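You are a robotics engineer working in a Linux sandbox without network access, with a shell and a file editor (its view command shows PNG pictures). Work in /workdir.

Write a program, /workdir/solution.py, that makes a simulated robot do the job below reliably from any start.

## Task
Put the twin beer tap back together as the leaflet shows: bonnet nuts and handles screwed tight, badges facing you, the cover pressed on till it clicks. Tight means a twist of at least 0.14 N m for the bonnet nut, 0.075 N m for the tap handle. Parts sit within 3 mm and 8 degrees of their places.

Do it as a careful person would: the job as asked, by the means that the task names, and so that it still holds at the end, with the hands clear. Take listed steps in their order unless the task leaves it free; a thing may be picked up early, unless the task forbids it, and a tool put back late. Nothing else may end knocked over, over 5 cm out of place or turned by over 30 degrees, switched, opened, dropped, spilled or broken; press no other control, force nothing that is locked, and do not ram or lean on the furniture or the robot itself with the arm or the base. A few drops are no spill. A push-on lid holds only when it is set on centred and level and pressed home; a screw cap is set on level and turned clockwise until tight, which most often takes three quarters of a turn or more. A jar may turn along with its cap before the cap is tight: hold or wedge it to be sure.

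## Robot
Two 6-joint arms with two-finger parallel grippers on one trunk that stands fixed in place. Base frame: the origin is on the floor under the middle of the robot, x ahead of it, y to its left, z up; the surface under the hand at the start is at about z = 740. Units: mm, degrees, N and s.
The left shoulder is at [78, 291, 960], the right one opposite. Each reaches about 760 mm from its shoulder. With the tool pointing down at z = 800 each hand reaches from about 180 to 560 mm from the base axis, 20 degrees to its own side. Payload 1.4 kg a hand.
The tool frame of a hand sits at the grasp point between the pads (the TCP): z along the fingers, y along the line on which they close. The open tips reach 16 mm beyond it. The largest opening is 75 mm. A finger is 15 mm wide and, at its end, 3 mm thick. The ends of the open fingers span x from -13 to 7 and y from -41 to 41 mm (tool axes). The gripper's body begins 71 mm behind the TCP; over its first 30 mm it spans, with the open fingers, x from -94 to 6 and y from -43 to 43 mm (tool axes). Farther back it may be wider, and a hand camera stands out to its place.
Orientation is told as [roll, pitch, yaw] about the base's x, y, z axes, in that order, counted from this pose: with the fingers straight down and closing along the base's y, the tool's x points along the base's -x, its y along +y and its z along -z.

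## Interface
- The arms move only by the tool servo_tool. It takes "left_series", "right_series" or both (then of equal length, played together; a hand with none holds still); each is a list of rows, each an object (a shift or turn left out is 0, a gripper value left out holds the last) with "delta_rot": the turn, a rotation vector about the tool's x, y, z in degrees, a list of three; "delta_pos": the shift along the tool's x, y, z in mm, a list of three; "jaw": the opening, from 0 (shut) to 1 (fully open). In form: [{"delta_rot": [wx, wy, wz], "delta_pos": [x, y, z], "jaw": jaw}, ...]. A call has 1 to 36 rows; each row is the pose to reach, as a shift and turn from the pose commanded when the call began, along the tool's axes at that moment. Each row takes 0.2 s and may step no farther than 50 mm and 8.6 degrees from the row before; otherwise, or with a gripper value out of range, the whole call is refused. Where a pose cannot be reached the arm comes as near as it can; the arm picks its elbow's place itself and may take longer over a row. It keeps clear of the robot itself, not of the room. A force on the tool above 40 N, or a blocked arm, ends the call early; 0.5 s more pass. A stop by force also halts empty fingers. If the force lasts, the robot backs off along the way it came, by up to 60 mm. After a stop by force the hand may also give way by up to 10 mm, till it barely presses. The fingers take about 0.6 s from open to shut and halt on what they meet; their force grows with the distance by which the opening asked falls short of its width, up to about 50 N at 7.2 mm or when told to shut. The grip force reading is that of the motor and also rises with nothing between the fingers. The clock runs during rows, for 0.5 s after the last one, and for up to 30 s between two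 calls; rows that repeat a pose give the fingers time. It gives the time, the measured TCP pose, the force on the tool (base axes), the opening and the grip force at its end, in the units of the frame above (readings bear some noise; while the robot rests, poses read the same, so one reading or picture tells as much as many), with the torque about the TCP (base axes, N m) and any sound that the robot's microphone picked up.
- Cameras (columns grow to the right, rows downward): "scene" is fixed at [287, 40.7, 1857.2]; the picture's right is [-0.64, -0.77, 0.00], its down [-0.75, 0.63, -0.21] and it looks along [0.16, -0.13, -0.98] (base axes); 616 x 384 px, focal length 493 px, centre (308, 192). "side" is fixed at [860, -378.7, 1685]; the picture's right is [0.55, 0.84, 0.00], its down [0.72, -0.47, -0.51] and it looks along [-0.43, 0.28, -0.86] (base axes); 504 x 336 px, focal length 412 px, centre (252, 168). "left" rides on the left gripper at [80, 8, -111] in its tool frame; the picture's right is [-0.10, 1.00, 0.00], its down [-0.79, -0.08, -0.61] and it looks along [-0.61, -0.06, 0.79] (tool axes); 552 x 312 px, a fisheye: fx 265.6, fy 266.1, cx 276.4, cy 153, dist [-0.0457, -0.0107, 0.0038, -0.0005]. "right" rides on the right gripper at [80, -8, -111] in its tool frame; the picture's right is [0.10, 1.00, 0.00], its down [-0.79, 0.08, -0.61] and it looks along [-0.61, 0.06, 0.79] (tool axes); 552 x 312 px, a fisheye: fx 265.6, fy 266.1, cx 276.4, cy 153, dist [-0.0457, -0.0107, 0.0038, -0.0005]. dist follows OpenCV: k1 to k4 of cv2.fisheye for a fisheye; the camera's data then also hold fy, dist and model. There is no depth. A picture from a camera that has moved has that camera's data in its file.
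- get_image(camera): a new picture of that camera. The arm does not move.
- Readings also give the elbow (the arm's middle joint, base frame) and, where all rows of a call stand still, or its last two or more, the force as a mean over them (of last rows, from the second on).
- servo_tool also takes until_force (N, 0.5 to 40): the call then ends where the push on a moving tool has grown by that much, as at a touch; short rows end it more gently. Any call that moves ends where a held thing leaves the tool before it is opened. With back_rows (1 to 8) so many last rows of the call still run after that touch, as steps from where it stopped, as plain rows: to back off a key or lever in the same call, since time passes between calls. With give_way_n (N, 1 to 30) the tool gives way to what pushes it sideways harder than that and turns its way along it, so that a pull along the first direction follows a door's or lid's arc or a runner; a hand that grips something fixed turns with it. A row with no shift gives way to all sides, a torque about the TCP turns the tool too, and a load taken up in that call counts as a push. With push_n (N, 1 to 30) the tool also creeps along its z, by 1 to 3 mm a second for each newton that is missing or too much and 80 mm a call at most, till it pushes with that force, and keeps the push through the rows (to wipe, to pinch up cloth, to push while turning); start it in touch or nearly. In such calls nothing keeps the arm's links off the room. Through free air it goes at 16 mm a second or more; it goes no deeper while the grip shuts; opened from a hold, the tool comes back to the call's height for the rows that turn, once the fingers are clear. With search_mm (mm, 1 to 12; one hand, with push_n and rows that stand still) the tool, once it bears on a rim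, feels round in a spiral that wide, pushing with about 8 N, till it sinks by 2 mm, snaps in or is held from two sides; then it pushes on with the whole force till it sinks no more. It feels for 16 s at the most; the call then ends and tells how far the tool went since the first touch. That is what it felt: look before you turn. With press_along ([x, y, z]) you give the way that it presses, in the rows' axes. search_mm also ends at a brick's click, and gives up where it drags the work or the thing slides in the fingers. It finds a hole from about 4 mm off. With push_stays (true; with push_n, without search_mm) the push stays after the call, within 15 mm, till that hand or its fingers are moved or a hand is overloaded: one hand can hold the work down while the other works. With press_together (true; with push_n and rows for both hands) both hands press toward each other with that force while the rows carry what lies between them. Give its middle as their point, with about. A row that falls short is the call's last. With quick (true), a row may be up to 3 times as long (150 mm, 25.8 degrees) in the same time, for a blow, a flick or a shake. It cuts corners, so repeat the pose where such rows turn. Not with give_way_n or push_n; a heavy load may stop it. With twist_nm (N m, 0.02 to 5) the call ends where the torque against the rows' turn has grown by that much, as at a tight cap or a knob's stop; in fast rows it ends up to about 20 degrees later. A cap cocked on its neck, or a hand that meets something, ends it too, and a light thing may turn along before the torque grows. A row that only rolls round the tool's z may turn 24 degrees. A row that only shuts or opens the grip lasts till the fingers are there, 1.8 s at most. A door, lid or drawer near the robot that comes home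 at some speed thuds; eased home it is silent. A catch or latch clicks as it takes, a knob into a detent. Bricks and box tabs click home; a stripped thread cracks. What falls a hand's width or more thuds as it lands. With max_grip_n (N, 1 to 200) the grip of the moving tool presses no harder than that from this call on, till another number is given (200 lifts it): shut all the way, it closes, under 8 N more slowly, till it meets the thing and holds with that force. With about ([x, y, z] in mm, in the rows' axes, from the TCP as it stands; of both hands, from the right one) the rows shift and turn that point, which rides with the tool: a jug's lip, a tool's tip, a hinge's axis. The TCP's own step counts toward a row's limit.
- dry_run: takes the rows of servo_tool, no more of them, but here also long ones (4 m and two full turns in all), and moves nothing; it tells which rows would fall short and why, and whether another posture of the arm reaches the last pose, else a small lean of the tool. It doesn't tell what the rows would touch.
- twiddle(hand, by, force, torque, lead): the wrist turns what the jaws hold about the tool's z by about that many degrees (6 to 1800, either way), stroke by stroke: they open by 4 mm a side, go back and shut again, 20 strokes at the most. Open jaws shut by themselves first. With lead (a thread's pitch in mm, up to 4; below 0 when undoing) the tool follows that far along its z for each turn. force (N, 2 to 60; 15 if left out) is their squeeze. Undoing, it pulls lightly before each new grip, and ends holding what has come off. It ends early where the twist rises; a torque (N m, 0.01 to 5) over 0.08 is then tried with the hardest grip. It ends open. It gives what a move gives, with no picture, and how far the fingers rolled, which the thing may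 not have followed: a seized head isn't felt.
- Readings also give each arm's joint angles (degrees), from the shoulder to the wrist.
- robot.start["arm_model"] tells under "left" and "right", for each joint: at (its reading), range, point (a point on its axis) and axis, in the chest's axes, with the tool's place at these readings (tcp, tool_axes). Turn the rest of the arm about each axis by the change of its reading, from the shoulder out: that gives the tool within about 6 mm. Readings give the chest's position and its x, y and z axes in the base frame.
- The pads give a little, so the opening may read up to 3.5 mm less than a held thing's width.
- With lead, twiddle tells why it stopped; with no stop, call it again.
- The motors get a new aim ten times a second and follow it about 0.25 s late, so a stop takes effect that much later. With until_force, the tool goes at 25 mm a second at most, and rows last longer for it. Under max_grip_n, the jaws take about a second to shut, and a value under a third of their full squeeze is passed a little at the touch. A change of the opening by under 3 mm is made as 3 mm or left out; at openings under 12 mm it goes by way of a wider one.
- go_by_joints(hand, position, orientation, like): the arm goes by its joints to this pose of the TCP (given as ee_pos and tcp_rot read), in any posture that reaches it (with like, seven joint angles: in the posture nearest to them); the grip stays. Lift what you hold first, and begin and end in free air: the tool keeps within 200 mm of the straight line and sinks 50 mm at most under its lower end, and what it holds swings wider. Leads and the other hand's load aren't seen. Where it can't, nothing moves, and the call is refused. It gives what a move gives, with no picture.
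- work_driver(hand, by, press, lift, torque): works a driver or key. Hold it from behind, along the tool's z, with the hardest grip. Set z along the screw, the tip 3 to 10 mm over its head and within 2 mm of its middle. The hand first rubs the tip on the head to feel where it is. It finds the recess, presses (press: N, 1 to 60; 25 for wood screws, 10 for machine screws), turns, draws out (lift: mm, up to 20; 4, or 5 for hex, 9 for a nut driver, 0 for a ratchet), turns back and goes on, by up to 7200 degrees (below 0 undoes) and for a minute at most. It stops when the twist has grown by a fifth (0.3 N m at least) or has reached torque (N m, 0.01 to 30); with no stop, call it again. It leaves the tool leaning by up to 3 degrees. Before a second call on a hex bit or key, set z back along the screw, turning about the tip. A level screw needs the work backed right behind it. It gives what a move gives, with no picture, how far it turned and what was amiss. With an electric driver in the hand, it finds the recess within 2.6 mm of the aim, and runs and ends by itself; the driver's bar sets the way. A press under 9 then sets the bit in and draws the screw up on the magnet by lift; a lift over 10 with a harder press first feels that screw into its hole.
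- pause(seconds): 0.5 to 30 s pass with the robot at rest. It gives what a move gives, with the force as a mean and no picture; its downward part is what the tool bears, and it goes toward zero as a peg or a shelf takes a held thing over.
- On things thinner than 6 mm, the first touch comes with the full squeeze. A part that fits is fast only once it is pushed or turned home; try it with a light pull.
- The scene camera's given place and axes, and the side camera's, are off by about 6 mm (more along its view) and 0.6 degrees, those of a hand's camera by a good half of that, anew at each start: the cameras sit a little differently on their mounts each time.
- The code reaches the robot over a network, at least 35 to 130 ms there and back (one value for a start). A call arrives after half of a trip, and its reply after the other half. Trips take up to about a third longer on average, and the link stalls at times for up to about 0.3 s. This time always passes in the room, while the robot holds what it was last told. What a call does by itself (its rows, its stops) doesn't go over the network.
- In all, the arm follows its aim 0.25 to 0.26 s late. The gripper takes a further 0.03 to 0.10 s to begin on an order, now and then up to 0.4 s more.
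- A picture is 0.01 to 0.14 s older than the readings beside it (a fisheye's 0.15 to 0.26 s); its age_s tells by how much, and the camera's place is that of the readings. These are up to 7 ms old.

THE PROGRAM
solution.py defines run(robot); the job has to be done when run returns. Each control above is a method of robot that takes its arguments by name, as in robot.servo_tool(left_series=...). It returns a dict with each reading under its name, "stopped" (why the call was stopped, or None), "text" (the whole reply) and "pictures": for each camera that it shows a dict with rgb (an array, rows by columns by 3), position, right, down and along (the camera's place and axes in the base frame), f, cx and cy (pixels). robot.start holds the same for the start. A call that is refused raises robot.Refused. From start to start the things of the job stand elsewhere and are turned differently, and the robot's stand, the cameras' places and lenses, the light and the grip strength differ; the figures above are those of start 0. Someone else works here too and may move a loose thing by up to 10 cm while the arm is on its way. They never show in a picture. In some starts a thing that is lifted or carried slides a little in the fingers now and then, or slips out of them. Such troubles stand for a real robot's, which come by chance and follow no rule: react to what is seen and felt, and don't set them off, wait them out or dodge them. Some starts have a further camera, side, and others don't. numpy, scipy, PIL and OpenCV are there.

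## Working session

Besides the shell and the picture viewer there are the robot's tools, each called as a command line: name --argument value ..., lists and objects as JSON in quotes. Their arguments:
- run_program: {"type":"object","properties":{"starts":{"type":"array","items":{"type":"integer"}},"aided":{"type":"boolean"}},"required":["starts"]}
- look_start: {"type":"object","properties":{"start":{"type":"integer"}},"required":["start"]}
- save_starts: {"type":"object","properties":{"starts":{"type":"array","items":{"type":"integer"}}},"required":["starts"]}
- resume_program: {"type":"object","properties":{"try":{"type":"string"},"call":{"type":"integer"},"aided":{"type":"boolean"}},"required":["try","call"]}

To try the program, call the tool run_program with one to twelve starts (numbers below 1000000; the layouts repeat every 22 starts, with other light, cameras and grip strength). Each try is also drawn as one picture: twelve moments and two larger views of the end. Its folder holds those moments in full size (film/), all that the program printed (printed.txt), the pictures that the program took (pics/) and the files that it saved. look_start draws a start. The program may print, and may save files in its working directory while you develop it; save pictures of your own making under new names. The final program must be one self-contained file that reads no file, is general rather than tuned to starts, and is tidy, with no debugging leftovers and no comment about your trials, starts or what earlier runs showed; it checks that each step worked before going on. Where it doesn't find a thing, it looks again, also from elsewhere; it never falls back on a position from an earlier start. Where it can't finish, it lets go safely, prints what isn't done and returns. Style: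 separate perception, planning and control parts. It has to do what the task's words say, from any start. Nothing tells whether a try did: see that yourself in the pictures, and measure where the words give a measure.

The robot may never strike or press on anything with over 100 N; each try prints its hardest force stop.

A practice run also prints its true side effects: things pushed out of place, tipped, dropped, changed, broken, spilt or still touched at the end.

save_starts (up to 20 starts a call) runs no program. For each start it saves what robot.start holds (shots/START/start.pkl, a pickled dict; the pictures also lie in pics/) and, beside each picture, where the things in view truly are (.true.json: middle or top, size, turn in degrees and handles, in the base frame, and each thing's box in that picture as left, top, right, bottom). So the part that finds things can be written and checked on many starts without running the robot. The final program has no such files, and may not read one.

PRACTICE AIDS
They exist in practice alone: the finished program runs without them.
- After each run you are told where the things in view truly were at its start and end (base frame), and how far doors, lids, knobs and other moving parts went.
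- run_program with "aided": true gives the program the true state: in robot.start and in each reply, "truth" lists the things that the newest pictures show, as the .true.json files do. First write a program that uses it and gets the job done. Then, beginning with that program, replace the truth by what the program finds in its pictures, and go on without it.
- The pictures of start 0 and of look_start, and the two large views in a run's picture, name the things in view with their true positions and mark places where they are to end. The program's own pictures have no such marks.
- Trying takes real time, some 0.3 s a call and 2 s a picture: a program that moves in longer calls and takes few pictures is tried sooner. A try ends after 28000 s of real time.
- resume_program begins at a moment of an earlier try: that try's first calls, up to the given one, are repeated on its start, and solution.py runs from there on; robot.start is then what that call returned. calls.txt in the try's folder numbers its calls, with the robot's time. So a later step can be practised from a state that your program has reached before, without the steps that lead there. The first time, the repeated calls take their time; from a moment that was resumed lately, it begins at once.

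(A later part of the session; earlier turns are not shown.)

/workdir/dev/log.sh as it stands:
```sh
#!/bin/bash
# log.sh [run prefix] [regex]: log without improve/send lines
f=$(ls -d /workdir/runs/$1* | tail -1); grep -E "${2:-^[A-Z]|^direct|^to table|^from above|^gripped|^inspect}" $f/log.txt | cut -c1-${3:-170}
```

```bash
cd /workdir && dev/log.sh 049 '^RES|^SLID|^TROU' 200; dev/log.sh 049 '^T |^slide' | head -12;  dev/log.sh 049 '^T ' | tail -2
```

```text
RESULT 0 0 A [0.2, 1.0, 14.8] IN 7.3 [0.2, 0.6, -0.0]
RESULT 0 0 B [0.3, 0.5, 16.5] IN 4.7 [0.2, 0.8, -0.0]
RESULT 0 0 C [-0.1, -0.3, 15.5] IN 4.6 [0.1, 0.8, -0.0]
RESULT 0 0 D [-5.2, 1.6, 5.3] IN 5.1 [0.1, 0.7, -0.0]
RESULT 1.5 0 A [-3.3, 0.8, 5.3] IN 5.6 [-0.1, 0.6, -0.0]
RESULT 1.5 0 B [-3.0, 1.3, 5.5] IN 5.3 [-0.2, 0.5, -0.0]
T 1 handle - fit 0.80 off [-144.8, 265.4, -119.9] tilt 95 F [-1, 0, 1] true -144.0 t95 e-t [1, 2, 1] ('lev', [0, 0], 0)
T 2 handle - fit 0.78 off [-144.9, 265.6, -119.7] tilt 95 F [-2, -1, 2] true -144.0 t95 e-t [1, 3, 1] ('lev', [0, 0], 0)
slide? 128.58 172.1 116.88 144.94 [-2.95, -0.5, 3.29, 0.07, -7.39, -0.57]
T 3 handle H fit 0.75 off [-142.6, 265.7, -77.2] tilt 96 F [0, 0, -2] true -101.0 t95 e-t [1, 1, 0] ('lev', [0, 0], 0)
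slide? 120.52 180.05 121.31 179.02 [0.04, -0.17, -0.06, 0.11, 0.22, -0.25]
T 4 handle H fit 0.67 off [-2.1, 4.2, 24.6] tilt 2 F [1, 1, 1] true 24.0 t0 e-t [3, 2, 1] ('lev', [0, -1], 0)
slide? 115.4 176.06 108.54 156.1 [0.59, 0.29, -1.15, -1.52, -3.52, 0.56]
T 5 handle H fit 0.66 off [-1.7, -2.4, 12.3] tilt 1 F [0, -2, -2] true 12.0 t1 e-t [3, 1, 0] ('lev', [0, -1], 1)
slide? 118.82 180.07 120.15 180.13 [0.29, -0.1, -0.36, 0.05, 0.45, -0.16]
T 6 handle H fit 0.66 off [-1.1, 2.7, 12.8] tilt 1 F [0, 0, 0] true 12.0 t1 e-t [3, 2, 1] ('lev', [0, -1], 0)
slide? 120.55 180.07 122.84 180.12 [0.03, -0.17, -0.07, 0.08, 0.23, -0.21]
T 7 handle H fit 0.67 off [0.4, 1.6, 14.8] tilt 0 F [2, 0, 1] true 14.0 t1 e-t [2, 2, 1] ('lev', [0, -1], 0)
T 25 handle H fit 0.60 off [-5.0, 2.2, 5.2] tilt 2 F [-2, 2, -9] true 4.0 t3 e-t [3, 1, 0] ('lev', [0, -1], 3)
T 26 handle H fit 0.62 off [-3.2, 1.4, 5.5] tilt 2 F [-8, 4, -17] true 5.0 t2 e-t [3, 2, 0] ('lev', [0, -1], 2)
```

```bash
cd /workdir && grep -E "^T |^RES|^  send" runs/049_start9/log.txt | sed -n '14,75p' | sed 's/handle H //; s/ w 16.*//' | cut -c1-160
```

```text
  send l 3 to [355.5, 343.3, 767.1] err [-6.0, 6.1, 5.6] [1.2, 0.9, 0.7] F [-2.0, -0.9, 2.0] T [0.02, 0.1, -0.01] w 30.8 0.2  
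  send l 2 to [355.0, 342.6, 766.7] err [-6.5, 5.4, 5.2] [1.2, 0.7, 0.7] F [1.5, 2.3, 0.2] T [0.02, 0.06, -0.01]
  send l 5 to [357.7, 343.3, 809.4] err [-4.8, 5.6, 2.5] [1.5, 0.3, 0.6] F [0.2, 0.5, -1.5] T [0.02, -0.04, -0.01]
T 3 fit 0.75 off [-142.6, 265.7, -77.2] tilt 96 F [0, 0, -2] true -101.0 t95 e-t [1, 1, 0] ('lev', [0, 0], 0)
  send l 32 to [496.0, 69.5, 918.6] err [-2.1, 3.9, -2.7] [1.1, 1.2, 0.5] F [0.8, 1.1, 0.9] T [-0.02, 0.05, 0.0]
T 4 fit 0.67 off [-2.1, 4.2, 24.6] tilt 2 F [1, 1, 1] true 24.0 t0 e-t [3, 2, 1] ('lev', [0, -1], 0)
  send l 4 to [498.2, 56.1, 906.6] err [1.2, 4.7, 4.1] [0.4, -0.5, 1.1] F [-3.1, 2.5, 2.9] T [0.02, 0.0, 0.02]
  send l 2 to [498.1, 64.0, 907.4] err [0.7, 2.1, 1.8] [0.9, -0.7, 0.4] F [2.7, -3.2, -2.7] T [0.07, 0.0, 0.04]
  send l 2 to [497.6, 65.7, 907.2] err [0.0, 2.5, 0.5] [1.0, -0.3, 0.3] F [0.0, -1.5, -2.4] T [0.02, -0.09, -0.01]
T 5 fit 0.66 off [-1.7, -2.4, 12.3] tilt 1 F [0, -2, -2] true 12.0 t1 e-t [3, 1, 0] ('lev', [0, -1], 1)
  send l 2 to [497.2, 67.9, 907.3] err [-1.0, 4.1, -0.6] [1.2, 0.0, 0.2] F [3.1, -1.9, -3.1] T [0.02, -0.08, 0.0]
  send l 2 to [496.6, 67.3, 907.6] err [-2.2, 4.2, -1.5] [1.5, 0.2, 0.2] F [0.4, 0.1, -2.5] T [-0.03, -0.06, -0.05]
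  send l 2 to [496.8, 67.0, 907.7] err [-2.9, 4.2, -2.4] [1.4, 0.5, 0.2] F [0.1, 0.1, 0.5] T [0.0, 0.03, 0.0]
T 6 fit 0.66 off [-1.1, 2.7, 12.8] tilt 1 F [0, 0, 0] true 12.0 t1 e-t [3, 2, 1] ('lev', [0, -1], 0)
  send l 2 to [497.4, 67.7, 907.7] err [-3.1, 5.1, -3.4] [1.5, 0.8, 0.3] F [-2.4, 1.8, -0.4] T [-0.02, 0.03, 0.03]
  send l 2 to [498.5, 67.2, 909.2] err [-2.5, 5.1, -2.9] [1.4, 0.8, 0.4] F [1.6, -0.4, 0.7] T [0.01, 0.07, 0.02]
T 7 fit 0.67 off [0.4, 1.6, 14.8] tilt 0 F [2, 0, 1] true 14.0 t1 e-t [2, 2, 1] ('lev', [0, -1], 0)
  send l 8 to [498.6, 67.7, 901.7] err [-2.4, 5.9, -2.5] [1.5, 1.0, 0.5] F [0.2, -0.1, 1.5] T [0.05, 0.06, -0.02]
T 8 fit 0.66 off [0.1, 1.4, 7.3] tilt 0 F [0, 0, 2] true 7.0 t1 e-t [3, 1, 0] ('lev', [0, -1], 1)
RESULT 0 0 A [0.2, 1.0, 14.8] IN 7.3 [0.2, 0.6, -0.0]
  send l 6 to [499.1, 67.6, 913.4] err [-1.8, 5.1, -3.9] [1.3, 0.5, 0.4] F [0.2, -0.7, -3.2] T [-0.05, -0.02, 0.04]
  send l 2 to [498.9, 68.1, 910.0] err [-2.1, 6.0, -2.4] [1.3, 1.0, 0.6] F [-0.3, 0.4, 2.1] T [0.04, 0.02, 0.02]
T 9 fit 0.67 off [0.5, 1.3, 16.5] tilt 0 F [0, 0, 2] true 16.0 t1 e-t [2, 1, 0] ('lev', [0, -1], 0)
  send l 24 to [497.6, 66.1, 900.1] err [-3.1, 4.6, -3.9] [1.1, 0.8, 0.3] F [1.1, 0.8, -1.5] T [-0.04, -0.04, -0.01]
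T 10 fit 0.63 off [-0.3, 0.9, 4.7] tilt 0 F [1, 1, -2] true 4.0 t1 e-t [2, 1, 1] ('lev', [0, -1], 1)
RESULT 0 0 B [0.3, 0.5, 16.5] IN 4.7 [0.2, 0.8, -0.0]
  send l 6 to [497.9, 66.6, 912.5] err [-2.3, 4.9, -4.5] [1.3, 0.7, 0.4] F [-0.1, 0.0, -3.6] T [-0.08, -0.04, -0.04]
  send l 2 to [497.9, 66.3, 909.2] err [-2.8, 4.8, -3.0] [1.2, 0.8, 0.4] F [0.1, 0.5, 1.3] T [0.0, 0.05, 0.0]
T 11 fit 0.66 off [0.1, 0.5, 15.5] tilt 0 F [0, 0, 1] true 15.0 t2 e-t [3, 2, 0] ('lev', [0, -1], 0)
  send l 36 to [497.7, 67.7, 899.8] err [-3.3, 6.0, -5.5] [1.6, 1.2, 0.6] F [0.0, -0.1, -0.3] T [0.02, 0.01, 0.02]
T 12 fit 0.64 off [-1.4, 0.8, 4.6] tilt 0 F [0, 0, 0] true 4.0 t2 e-t [3, 2, 0] ('lev', [0, -1], 2)
RESULT 0 0 C [-0.1, -0.3, 15.5] IN 4.6 [0.1, 0.8, -0.0]
  send l 6 to [493.8, 66.1, 902.8] err [-5.9, 4.4, -14.4] [1.9, 2.5, 0.1] F [14.2, -6.3, -16.2] T [-0.14, -0.23, -0.05]
  send l 2 to [493.9, 67.0, 900.9] err [-7.2, 5.4, -11.4] [2.2, 3.0, 0.2] F [8.8, -3.8, -4.7] T [-0.04, 0.02, -0.04]
  send l 2 to [494.5, 68.0, 901.6] err [-10.8, 6.4, -19.8] [2.8, 4.7, -0.0] F [10.1, -6.5, -8.3] T [0.03, 0.31, -0.01]
  send l 2 to [494.4, 67.7, 902.6] err [-14.4, 7.1, -27.1] [3.2, 6.2, -0.3] F [8.8, -5.2, -12.2] T [-0.02, 0.19, 0.0]
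T 13 fit 0.62 off [-4.8, 2.3, 5.0] tilt 2 F [9, -5, -12] true 4.0 t4 e-t [3, 2, 0] ('lev', [0, -1], 3)
  send l 2 to [494.9, 68.2, 900.5] err [-17.2, 8.1, -36.7] [3.9, 7.9, -0.7] F [4.6, -2.4, -12.9] T [-0.1, 0.18, -0.04]
  send l 2 to [494.6, 67.3, 901.5] err [-20.1, 8.1, -45.4] [4.6, 9.5, -1.0] F [5.5, -2.7, -16.0] T [-0.19, 0.19, -0.06]
  send l 2 to [495.1, 67.9, 902.8] err [-22.3, 8.6, -52.9] [5.3, 11.0, -1.3] F [12.8, -7.7, -19.7] T [-0.15, 0.22, -0.05]
T 14 fit 0.62 off [-4.7, 2.2, 5.2] tilt 2 F [13, -8, -20] true 4.0 t3 e-t [3, 2, 0] ('lev', [0, -1], 3)
  send l 2 to [494.3, 68.2, 901.3] err [-25.0, 9.1, -62.0] [6.2, 12.8, -1.6] F [12.0, -6.7, -24.9] T [-0.25, 0.05, -0.11]
  send l 2 to [494.9, 68.6, 902.0] err [-26.8, 9.9, -70.5] [7.1, 14.5, -1.8] F [14.7, -8.3, -27.7] T [-0.24, -0.02, -0.03]
  send l 2 to [494.1, 67.2, 902.2] err [-29.3, 9.2, -78.8] [8.0, 16.1, -2.2] F [15.8, -7.5, -26.4] T [-0.22, 0.22, -0.17]
T 15 fit 0.61 off [-5.1, 2.3, 5.3] tilt 2 F [16, -8, -26] true 4.0 t3 e-t [3, 2, 0] ('lev', [0, -1], 3)
  send l 36 to [491.8, 67.7, 894.6] err [-33.9, 8.9, -88.4] [9.4, 17.9, -2.5] F [11.8, -4.5, -7.0] T [0.0, 0.02, -0.07]
T 16 fit 0.62 off [-3.9, 1.8, 5.1] tilt 1 F [12, -4, -7] true 4.0 t3 e-t [4, 1, 0] ('lev', [0, -1], 3)
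RESULT 0 0 D [-5.2, 1.6, 5.3] IN 5.1 [0.1, 0.7, -0.0]
  send l 6 to [493.6, 68.4, 900.0] err [-1.1, 0.7, -14.8] [0.1, 1.3, -0.1] F [12.4, -4.8, -6.5] T [0.17, 0.48, -0.06]
  send l 2 to [493.3, 67.8, 900.9] err [-6.5, 1.6, -8.7] [0.6, 2.1, -0.2] F [7.1, -3.7, -5.8] T [0.17, 0.49, 0.0]
  send l 2 to [495.0, 68.3, 901.0] err [-11.1, 3.6, -17.4] [1.5, 4.3, -0.0] F [4.0, -2.3, -3.5] T [0.09, 0.47, 0.04]
  send l 2 to [494.2, 66.9, 901.5] err [-16.1, 3.9, -25.9] [2.4, 6.2, -0.1] F [3.7, -1.8, -4.5] T [0.03, 0.62, -0.09]
T 17 fit 0.61 off [-4.9, 2.1, 5.0] tilt 2 F [4, -2, -4] true 4.0 t4 e-t [3, 1, 0] ('lev', [0, -1], 3)
  send l 2 to [495.5, 69.5, 900.7] err [-19.6, 6.7, -35.4] [3.3, 8.1, 0.1] F [-1.3, -0.4, -2.1] T [0.12, 0.65, -0.05]
  send l 2 to [495.8, 68.9, 901.6] err [-22.5, 8.8, -44.1] [4.4, 9.8, -0.1] F [-2.6, 0.5, -8.0] T [0.05, 0.53, -0.02]
  send l 2 to [496.6, 69.0, 902.2] err [-24.3, 10.9, -52.3] [5.5, 11.4, -0.3] F [-6.0, 2.3, -10.1] T [0.01, 0.4, 0.07]
T 18 fit 0.62 off [-4.3, 1.7, 5.1] tilt 2 F [-6, 2, -10] true 4.0 t3 e-t [4, 2, 0] ('lev', [0, -1], 3)
  send l 2 to [494.4, 67.1, 900.8] err [-28.1, 10.8, -62.0] [6.7, 13.2, -0.8] F [-4.8, 1.9, -10.0] T [0.1, 0.52, -0.08]
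  send l 2 to [495.5, 67.4, 901.4] err [-30.5, 10.8, -71.2] [7.8, 14.7, -1.2] F [-7.8, 1.8, -9.6] T [0.13, 0.55, 0.01]
  send l 2 to [496.6, 67.3, 902.3] err [-31.9, 10.8, -79.5] [8.8, 16.1, -1.5] F [-8.1, 2.1, -13.8] T [0.08, 0.52, -0.07]
T 19 fit 0.60 off [-3.4, 1.4, 5.3] tilt 2 F [-8, 2, -14] true 5.0 t2 e-t [4, 2, 0] ('lev', [0, -1], 2)
  send l 8 to [498.2, 66.1, 900.2] err [-31.4, 9.6, -82.3] [9.4, 17.0, -1.6] F [-5.2, 1.7, -8.2] T [0.15, 0.72, -0.07]
```

```bash
cd /workdir && awk '/STEP handle/{exit} {print}' runs/047_start9/log.txt | grep -E "^[A-Z]|^direct|^to table|^from above|^inspect" | grep -v CHECK | sed "s/ F \[[^]]*\]//; s/('l'/(l/; s/('r'/(r/" | cut -c1-125 | awk '!/^STROKE/ || NR%6==0'
```

```text
STEP cover left
inspect cover [386.82, 43.0, 746.99] 0.17 0.79
direct 1.24 ('right', 39.85174354198096, 40.000000000136595)
T 1 cover - fit 0.80 off [-197.7, 51.2, -96.0] tilt 0 true -96.0 t0 e-t [2, 2, 0]
T 2 cover - fit 0.83 off [-197.7, 51.3, -96.1] tilt 0 true -96.0 t0 e-t [2, 2, 0]
T 3 cover H fit 0.77 off [-198.1, 52.1, -54.4] tilt 0 true -54.0 t0 e-t [2, 3, 0]
T 4 cover H fit 0.79 off [-3.8, 0.3, 21.3] tilt 1 true 21.0 t1 e-t [3, 3, -1]
TRY edge cover 2.5
T 5 cover H fit 0.73 off [0.9, 1.9, 10.8] tilt 5 true 9.0 t5 e-t [3, 3, 0]
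T 6 cover H fit 0.72 off [0.7, 0.3, 0.8] tilt 1 true 1.0 t1 e-t [3, 3, -1]
T 7 cover - fit 0.64 off [-0.4, -0.2, 0.8] tilt 1 true 1.0 t0 e-t [2, 2, 0]
from above 1.28 right 0 40.0
T 8 cover - fit 0.75 off [-0.3, -0.1, 0.8] tilt 0 true 1.0 t0 e-t [2, 2, 0]
T 9 cover - fit 0.66 off [-0.5, -0.3, 0.9] tilt 0 true 1.0 t0 e-t [2, 2, 0]
STEP seat ring left
inspect seat ring [363.01, 116.36, 755.81] 0.8 0.88
direct 0.76 ('left', 20.769726307827455, 20.000000000314866)
T 10 seat r - fit 0.81 off [-145.9, 54.1, -83.3] tilt 2 true -83.2 t0 e-t [2, 2, 0]
T 11 seat r - fit 0.81 off [-145.8, 54.1, -83.3] tilt 2 true -83.2 t0 e-t [2, 2, 0]
T 12 seat r H fit 0.66 off [-145.5, 53.9, -41.1] tilt 2 true -41.2 t0 e-t [3, 1, 0]
T 13 seat r H fit 0.67 off [-3.4, 1.3, 18.2] tilt 1 true 17.8 t2 e-t [3, 3, -1]
TRY edge seat ring 2.5
T 14 seat r H fit 0.72 off [1.7, -1.2, 7.9] tilt 8 true 6.8 t10 e-t [2, 3, 0]
T 15 seat r H fit 0.68 off [-0.5, 0.3, 1.4] tilt 0 true 0.8 t2 e-t [3, 3, -1]
T 16 seat r - fit 0.77 off [-1.0, 0.7, 0.5] tilt 3 true -0.2 t0 e-t [1, 3, 1]
STEP seat ring right
inspect seat ring [394.07, -149.7, 745.91] 0.6 0.84
direct 0.77 ('right', 20.597616618016428, 20.000000000314866)
T 17 seat r - fit 0.83 off [-115.3, -71.5, -93.2] tilt 1 true -93.2 t0 e-t [3, 2, 0]
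T 18 seat r - fit 0.84 off [-115.2, -71.4, -93.2] tilt 1 true -93.2 t0 e-t [3, 2, 0]
T 19 seat r H fit 0.71 off [-115.5, -71.2, -49.7] tilt 1 true -49.2 t1 e-t [3, 3, -1]
T 20 seat r H fit 0.64 off [-2.6, -1.5, 18.5] tilt 1 true 18.8 t1 e-t [3, 3, 0]
TRY edge seat ring 2.5
T 21 seat r H fit 0.65 off [2.4, 2.6, 8.7] tilt 8 true 7.8 t10 e-t [3, 2, 0]
T 22 seat r H fit 0.62 off [-0.2, 0.1, 2.4] tilt 1 true 1.8 t3 e-t [3, 3, -1]
T 23 seat r - fit 0.78 off [-1.1, -0.4, 0.3] tilt 1 true -0.2 t0 e-t [1, 2, 0]
STEP ball lever left
direct 0.77 ('left', 20.000000000314866, 20.000000000314866)
T 24 ball l - fit 0.61 off [-51.0, 160.3, -67.3] tilt 1 true -67.2 t0 e-t [1, 3, 0]
T 25 ball l - fit 0.59 off [-50.7, 160.4, -67.2] tilt 1 true -67.2 t0 e-t [1, 3, 0]
T 26 ball l H fit 0.55 off [-50.3, 160.2, -25.4] tilt 2 true -26.2 t0 e-t [1, 2, 1]
T 27 ball l H fit 0.58 off [0.4, -1.2, 41.6] tilt 0 true 40.8 t2 e-t [1, 2, 1]
TRY edge ball lever 2.5
T 28 ball l H fit 0.55 off [2.6, 1.1, 28.2] tilt 8 true 25.8 t6 e-t [2, 2, 1]
T 29 ball l H fit 0.55 off [3.3, -0.6, 29.8] tilt 8 true 27.8 t6 e-t [2, 2, 1]
T 30 ball l H fit 0.50 off [-2.7, 0.8, 20.3] tilt 5 true 20.8 t2 e-t [3, 2, -1]
TRY lower ball lever 0.0 1
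T 31 ball l H fit 0.54 off [-0.4, 0.3, -1.4] tilt 2 true -0.2 t4 e-t [3, 1, -1]
T 32 ball l - fit 0.58 off [0.2, 0.6, -1.0] tilt 0 true -0.2 t0 e-t [2, 3, -1]
STEP ball lever right
direct 0.82 ('right', 20.000000000314866, 20.000000000314866)
T 33 ball l - fit 0.62 off [31.2, -194.5, -67.5] tilt 1 true -67.2 t0 e-t [3, 3, 0] (l, [-4, 0])
T 34 ball l - fit 0.57 off [31.0, -194.4, -67.5] tilt 0 true -67.2 t0 e-t [3, 3, 0] (l, [-4, 0])
T 35 ball l H fit 0.57 off [32.0, -194.4, -27.6] tilt 1 true -27.2 t0 e-t [3, 3, 0] (l, [-4, 1])
T 36 ball l H fit 0.59 off [0.6, 0.4, 42.5] tilt 0 true 42.8 t1 e-t [3, 4, 0] (l, [-3, 1])
TRY edge ball lever 2.5
T 37 ball l H fit 0.55 off [1.0, 0.2, 28.7] tilt 8 true 27.8 t6 e-t [2, 3, 0] (l, [-3, 2])
T 38 ball l H fit 0.53 off [-1.5, 1.0, 21.0] tilt 0 true 21.8 t1 e-t [2, 3, -1] (l, [-3, 2])
TRY lower ball lever 0.0 1
T 39 ball l H fit 0.47 off [1.7, 0.4, 0.3] tilt 0 true 0.8 t1 e-t [2, 3, 0] (l, [-3, 2])
T 40 ball l - fit 0.55 off [1.3, 0.3, -1.0] tilt 1 true -0.2 t0 e-t [3, 3, -1] (l, [-3, 2])
STEP friction ring left
inspect friction ring [473.92, 284.52, 754.21] 0.32 0.9
direct 0.79 ('left', 20.232259918379455, 20.000000000314866)
T 41 fricti - fit 0.84 off [-34.4, 222.7, -103.9] tilt 1 true -103.8 t0 e-t [2, 3, 0] (l, [-3, 2]) (r, [1, 0])
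T 42 fricti - fit 0.84 off [-34.4, 222.7, -103.8] tilt 1 true -103.8 t0 e-t [2, 3, 0] (l, [-3, 2]) (r, [1, 0])
T 43 fricti H fit 0.78 off [-36.6, 222.7, -62.4] tilt 2 true -62.8 t0 e-t [2, 3, 0] (l, [-3, 2]) (r, [0, 0])
T 44 fricti H fit 0.77 off [-2.1, 1.0, 54.8] tilt 1 true 54.2 t1 e-t [3, 2, 0] (l, [-3, 2]) (r, [0, -1])
T 45 fricti H fit 0.77 off [-1.6, 0.6, 38.9] tilt 1 true 38.2 t2 e-t [2, 2, 0] (l, [-3, 2]) (r, [0, -1])
T 46 fricti H fit 0.78 off [-1.5, -1.2, 41.3] tilt 0 true 40.2 t2 e-t [1, 2, 0] (l, [-3, 2]) (r, [0, -2])
TRY lower friction ring 28.4 1
T 47 fricti H fit 0.80 off [6.5, -7.9, 38.2] tilt 3 true 37.2 t5 e-t [2, 2, 0] (l, [-3, 3]) (r, [0, -2])
TRY lower friction ring 28.4 4
T 48 fricti H fit 0.77 off [-3.0, -1.3, 22.5] tilt 0 true 21.2 t2 e-t [2, 3, 1] (l, [-3, 3]) (r, [0, -2])
TRY lower friction ring 2.0 1
T 49 fricti H fit 0.75 off [0.5, -0.9, 1.8] tilt 0 true 1.2 t3 e-t [2, 2, 0] (l, [-3, 3]) (r, [0, -2])
T 50 fricti - fit 0.76 off [-0.4, -0.6, 1.0] tilt 2 true 0.2 t0 e-t [1, 3, 1] (l, [2, 2]) (r, [0, -3])
STEP friction ring right
inspect friction ring [656.09, -226.8, 744.28] 0.46 0.87
direct 1.33 ('right', 30.462079696380517, 30.000000000198483)
T 51 fricti - fit 0.84 off [147.3, -148.8, -113.9] tilt 1 true -113.8 t0 e-t [4, 4, 0] (l, [2, 2]) (r, [0, -3])
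T 52 fricti - fit 0.82 off [147.2, -148.6, -113.8] tilt 1 true -113.8 t0 e-t [3, 4, 0] (l, [2, 2]) (r, [0, -3])
T 53 fricti H fit 0.78 off [144.0, -148.1, -74.5] tilt 3 true -74.8 t0 e-t [3, 3, 0] (l, [2, 2]) (r, [0, -3])
T 54 fricti H fit 0.79 off [-0.4, 2.0, 56.4] tilt 0 true 55.2 t3 e-t [2, 2, 0] (l, [1, 2]) (r, [0, -2])
T 55 fricti H fit 0.79 off [0.7, 2.3, 41.3] tilt 0 true 40.2 t2 e-t [2, 2, 0] (l, [1, 2]) (r, [0, -2])
TRY lower friction ring 28.4 1
T 56 fricti H fit 0.72 off [-0.8, 0.2, 24.8] tilt 0 true 24.2 t2 e-t [1, 2, 0] (l, [1, 2]) (r, [0, -2])
TRY lower friction ring 2.0 1
T 57 fricti H fit 0.71 off [1.1, 0.8, 0.7] tilt 0 true 0.2 t3 e-t [2, 2, 0] (l, [1, 2]) (r, [0, -1])
T 58 fricti - fit 0.75 off [0.8, 0.8, 0.3] tilt 4 true 0.2 t0 e-t [2, 2, 0] (l, [1, 2]) (r, [0, 0])
STEP bonnet nut left
inspect bonnet nut [545.81, 222.96, 757.58] 0.56 0.82
direct 0.88 ('left', 20.31883973801817, 20.000000000314866)
T 59 bonnet - fit 0.62 off [37.7, 160.3, -91.9] tilt 1 true -92.0 t0 e-t [2, 2, 1] (l, [1, 2]) (r, [0, 0])
T 60 bonnet - fit 0.67 off [38.0, 160.6, -91.9] tilt 1 true -92.0 t0 e-t [2, 2, 1] (l, [1, 2]) (r, [0, 0])
T 61 bonnet H fit 0.69 off [37.6, 161.3, -52.0] tilt 0 true -52.0 t0 e-t [3, 3, -1] (l, [1, 2]) (r, [0, 0])
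T 62 bonnet H fit 0.67 off [0.3, 3.0, 74.6] tilt 0 true 75.0 t1 e-t [2, 2, 0] (l, [1, 2]) (r, [1, -1])
T 63 bonnet H fit 0.69 off [0.5, 0.7, 29.5] tilt 0 true 29.0 t1 e-t [2, 2, 0] (l, [1, 2]) (r, [1, -1])
T 64 bonnet H fit 0.71 off [0.6, 0.2, 29.3] tilt 0 true 29.0 t1 e-t [2, 2, 0] (l, [1, 2]) (r, [0, -1])
TRY lower bonnet nut 20.2 1
T 65 bonnet H fit 0.69 off [-1.4, -0.9, 15.6] tilt 0 true 15.0 t1 e-t [2, 2, 0] (l, [1, 2]) (r, [0, -1])
T 66 bonnet H fit 0.69 off [-0.5, -1.3, 10.6] tilt 0 true 10.0 t1 e-t [2, 2, 0] (l, [1, 2]) (r, [0, -1])
T 67 bonnet H fit 0.69 off [-1.2, -0.5, 8.7] tilt 0 true 8.0 t1 e-t [3, 2, 0] (l, [1, 2]) (r, [0, -1])
T 68 bonnet H fit 0.70 off [-0.9, -0.0, 8.7] tilt 0 true 8.0 t1 e-t [2, 2, 0] (l, [1, 2]) (r, [0, -1])
TRY lower bonnet nut 2.2 1
T 69 bonnet H fit 0.68 off [4.1, -0.1, 5.9] tilt 1 true 6.0 t0 e-t [3, 2, -1] (l, [1, 2]) (r, [0, -1])
TRY lower bonnet nut 2.2 4
T 70 bonnet H fit 0.70 off [2.6, -0.9, 6.0] tilt 1 true 6.0 t1 e-t [2, 2, 0] (l, [1, 2]) (r, [0, -1])
TRY lower bonnet nut 2.2 7
T 71 bonnet H fit 0.68 off [0.7, -0.5, 4.2] tilt 1 true 4.0 t0 e-t [2, 2, 0] (l, [1, 2]) (r, [0, -1])
T 72 bonnet - fit 0.70 off [0.5, -0.4, 3.7] tilt 1 true 4.0 t0 e-t [2, 2, -1] (l, [-4, 2]) (r, [0, -1])
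from above 1.36 left 120 25.0
T 73 bonnet - fit 0.71 off [0.1, 0.2, 4.3] tilt 1 true 4.0 t0 e-t [2, 2, 0] (l, [-3, 2]) (r, [0, -1])
T 74 bonnet - fit 0.77 off [0.3, 0.2, 4.2] tilt 1 true 4.0 t0 e-t [2, 2, 0] (l, [-3, 2]) (r, [0, -1])
T 75 bonnet - fit 0.70 off [0.5, 0.1, 2.7] tilt 1 true 3.0 t0 e-t [2, 2, 0] (l, [-3, 2]) (r, [0, -1])
STROKE 598.6 0.04 32.5 False
T 76 bonnet - fit 0.68 off [0.7, 0.4, 1.0] tilt 1 true 1.0 t0 e-t [2, 2, -1] (l, [-3, 2]) (r, [0, 0])
T 77 bonnet - fit 0.71 off [0.6, 0.4, -0.3] tilt 1 true 0.0 t0 e-t [2, 2, 0] (l, [-3, 2]) (r, [0, 0])
RESISTS [0.14, 0.55, 0.51, 0.17] 0.2
STEP bonnet nut right
inspect bonnet nut [654.8, -324.93, 757.63] 0.82 0.81
direct 1.22 ('right', 30.148225662602915, 30.000000000198483)
T 78 bonnet - fit 0.65 off [145.6, -247.4, -91.8] tilt 1 true -92.0 t0 e-t [2, 2, 1] (l, [-3, 2]) (r, [0, 0])
T 79 bonnet - fit 0.65 off [145.7, -247.3, -91.9] tilt 1 true -92.0 t0 e-t [2, 2, 1] (l, [-3, 2]) (r, [0, 0])
T 80 bonnet H fit 0.66 off [143.9, -246.6, -56.4] tilt 1 true -57.0 t1 e-t [3, 3, 0] (l, [-3, 2]) (r, [0, 0])
T 81 bonnet H fit 0.66 off [-1.8, -0.3, 72.1] tilt 1 true 72.0 t1 e-t [2, 3, 0] (l, [-3, 2]) (r, [0, 0])
T 82 bonnet H fit 0.64 off [-1.4, -0.1, 30.4] tilt 1 true 30.0 t1 e-t [3, 3, 0] (l, [-3, 2]) (r, [0, 0])
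T 83 bonnet H fit 0.65 off [0.1, -1.6, 30.5] tilt 0 true 31.0 t1 e-t [3, 4, 0] (l, [-3, 2]) (r, [0, 0])
T 84 bonnet H fit 0.66 off [1.0, -0.3, 31.1] tilt 0 true 31.0 t0 e-t [3, 3, 0] (l, [-3, 2]) (r, [0, 0])
TRY lower bonnet nut 20.2 1
T 85 bonnet H fit 0.65 off [-0.1, -0.1, 16.6] tilt 0 true 17.0 t1 e-t [3, 3, 0] (l, [-2, 2]) (r, [0, 0])
T 86 bonnet H fit 0.64 off [0.3, -0.1, 12.1] tilt 0 true 12.0 t0 e-t [3, 3, 0] (l, [-2, 2]) (r, [0, 0])
TRY lower bonnet nut 2.2 1
T 87 bonnet H fit 0.65 off [0.8, 0.7, 3.7] tilt 0 true 4.0 t0 e-t [3, 3, -1] (l, [-2, 2]) (r, [0, 0])
T 88 bonnet - fit 0.67 off [0.6, 0.8, 4.0] tilt 1 true 4.0 t0 e-t [2, 3, -1] (l, [-2, 2]) (r, [-1, 0])
from above 1.37 right 120 25.0
T 89 bonnet - fit 0.68 off [0.2, 0.5, 4.3] tilt 1 true 4.0 t0 e-t [2, 2, 0] (l, [-2, 2]) (r, [-1, 0])
T 90 bonnet - fit 0.59 off [0.3, 0.6, 4.1] tilt 1 true 4.0 t0 e-t [2, 2, 0] (l, [-2, 2]) (r, [-1, 0])
STROKE 358.6 0.07 32.9 False
T 91 bonnet - fit 0.58 off [0.3, 0.5, 2.6] tilt 1 true 3.0 t0 e-t [2, 2, 0] (l, [-2, 2]) (r, [-1, 0])
T 92 bonnet - fit 0.57 off [0.2, 0.7, 1.1] tilt 1 true 1.0 t0 e-t [2, 2, 0] (l, [-2, 2]) (r, [-1, 0])
STROKE 836.84 0.07 32.5 False
RESISTS [0.27, 0.28, 0.32, 0.49] 0.22
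T 93 bonnet - fit 0.56 off [0.1, 0.6, 0.3] tilt 2 true 0.0 t0 e-t [2, 2, 1] (l, [-2, 2]) (r, [-1, 0])
```

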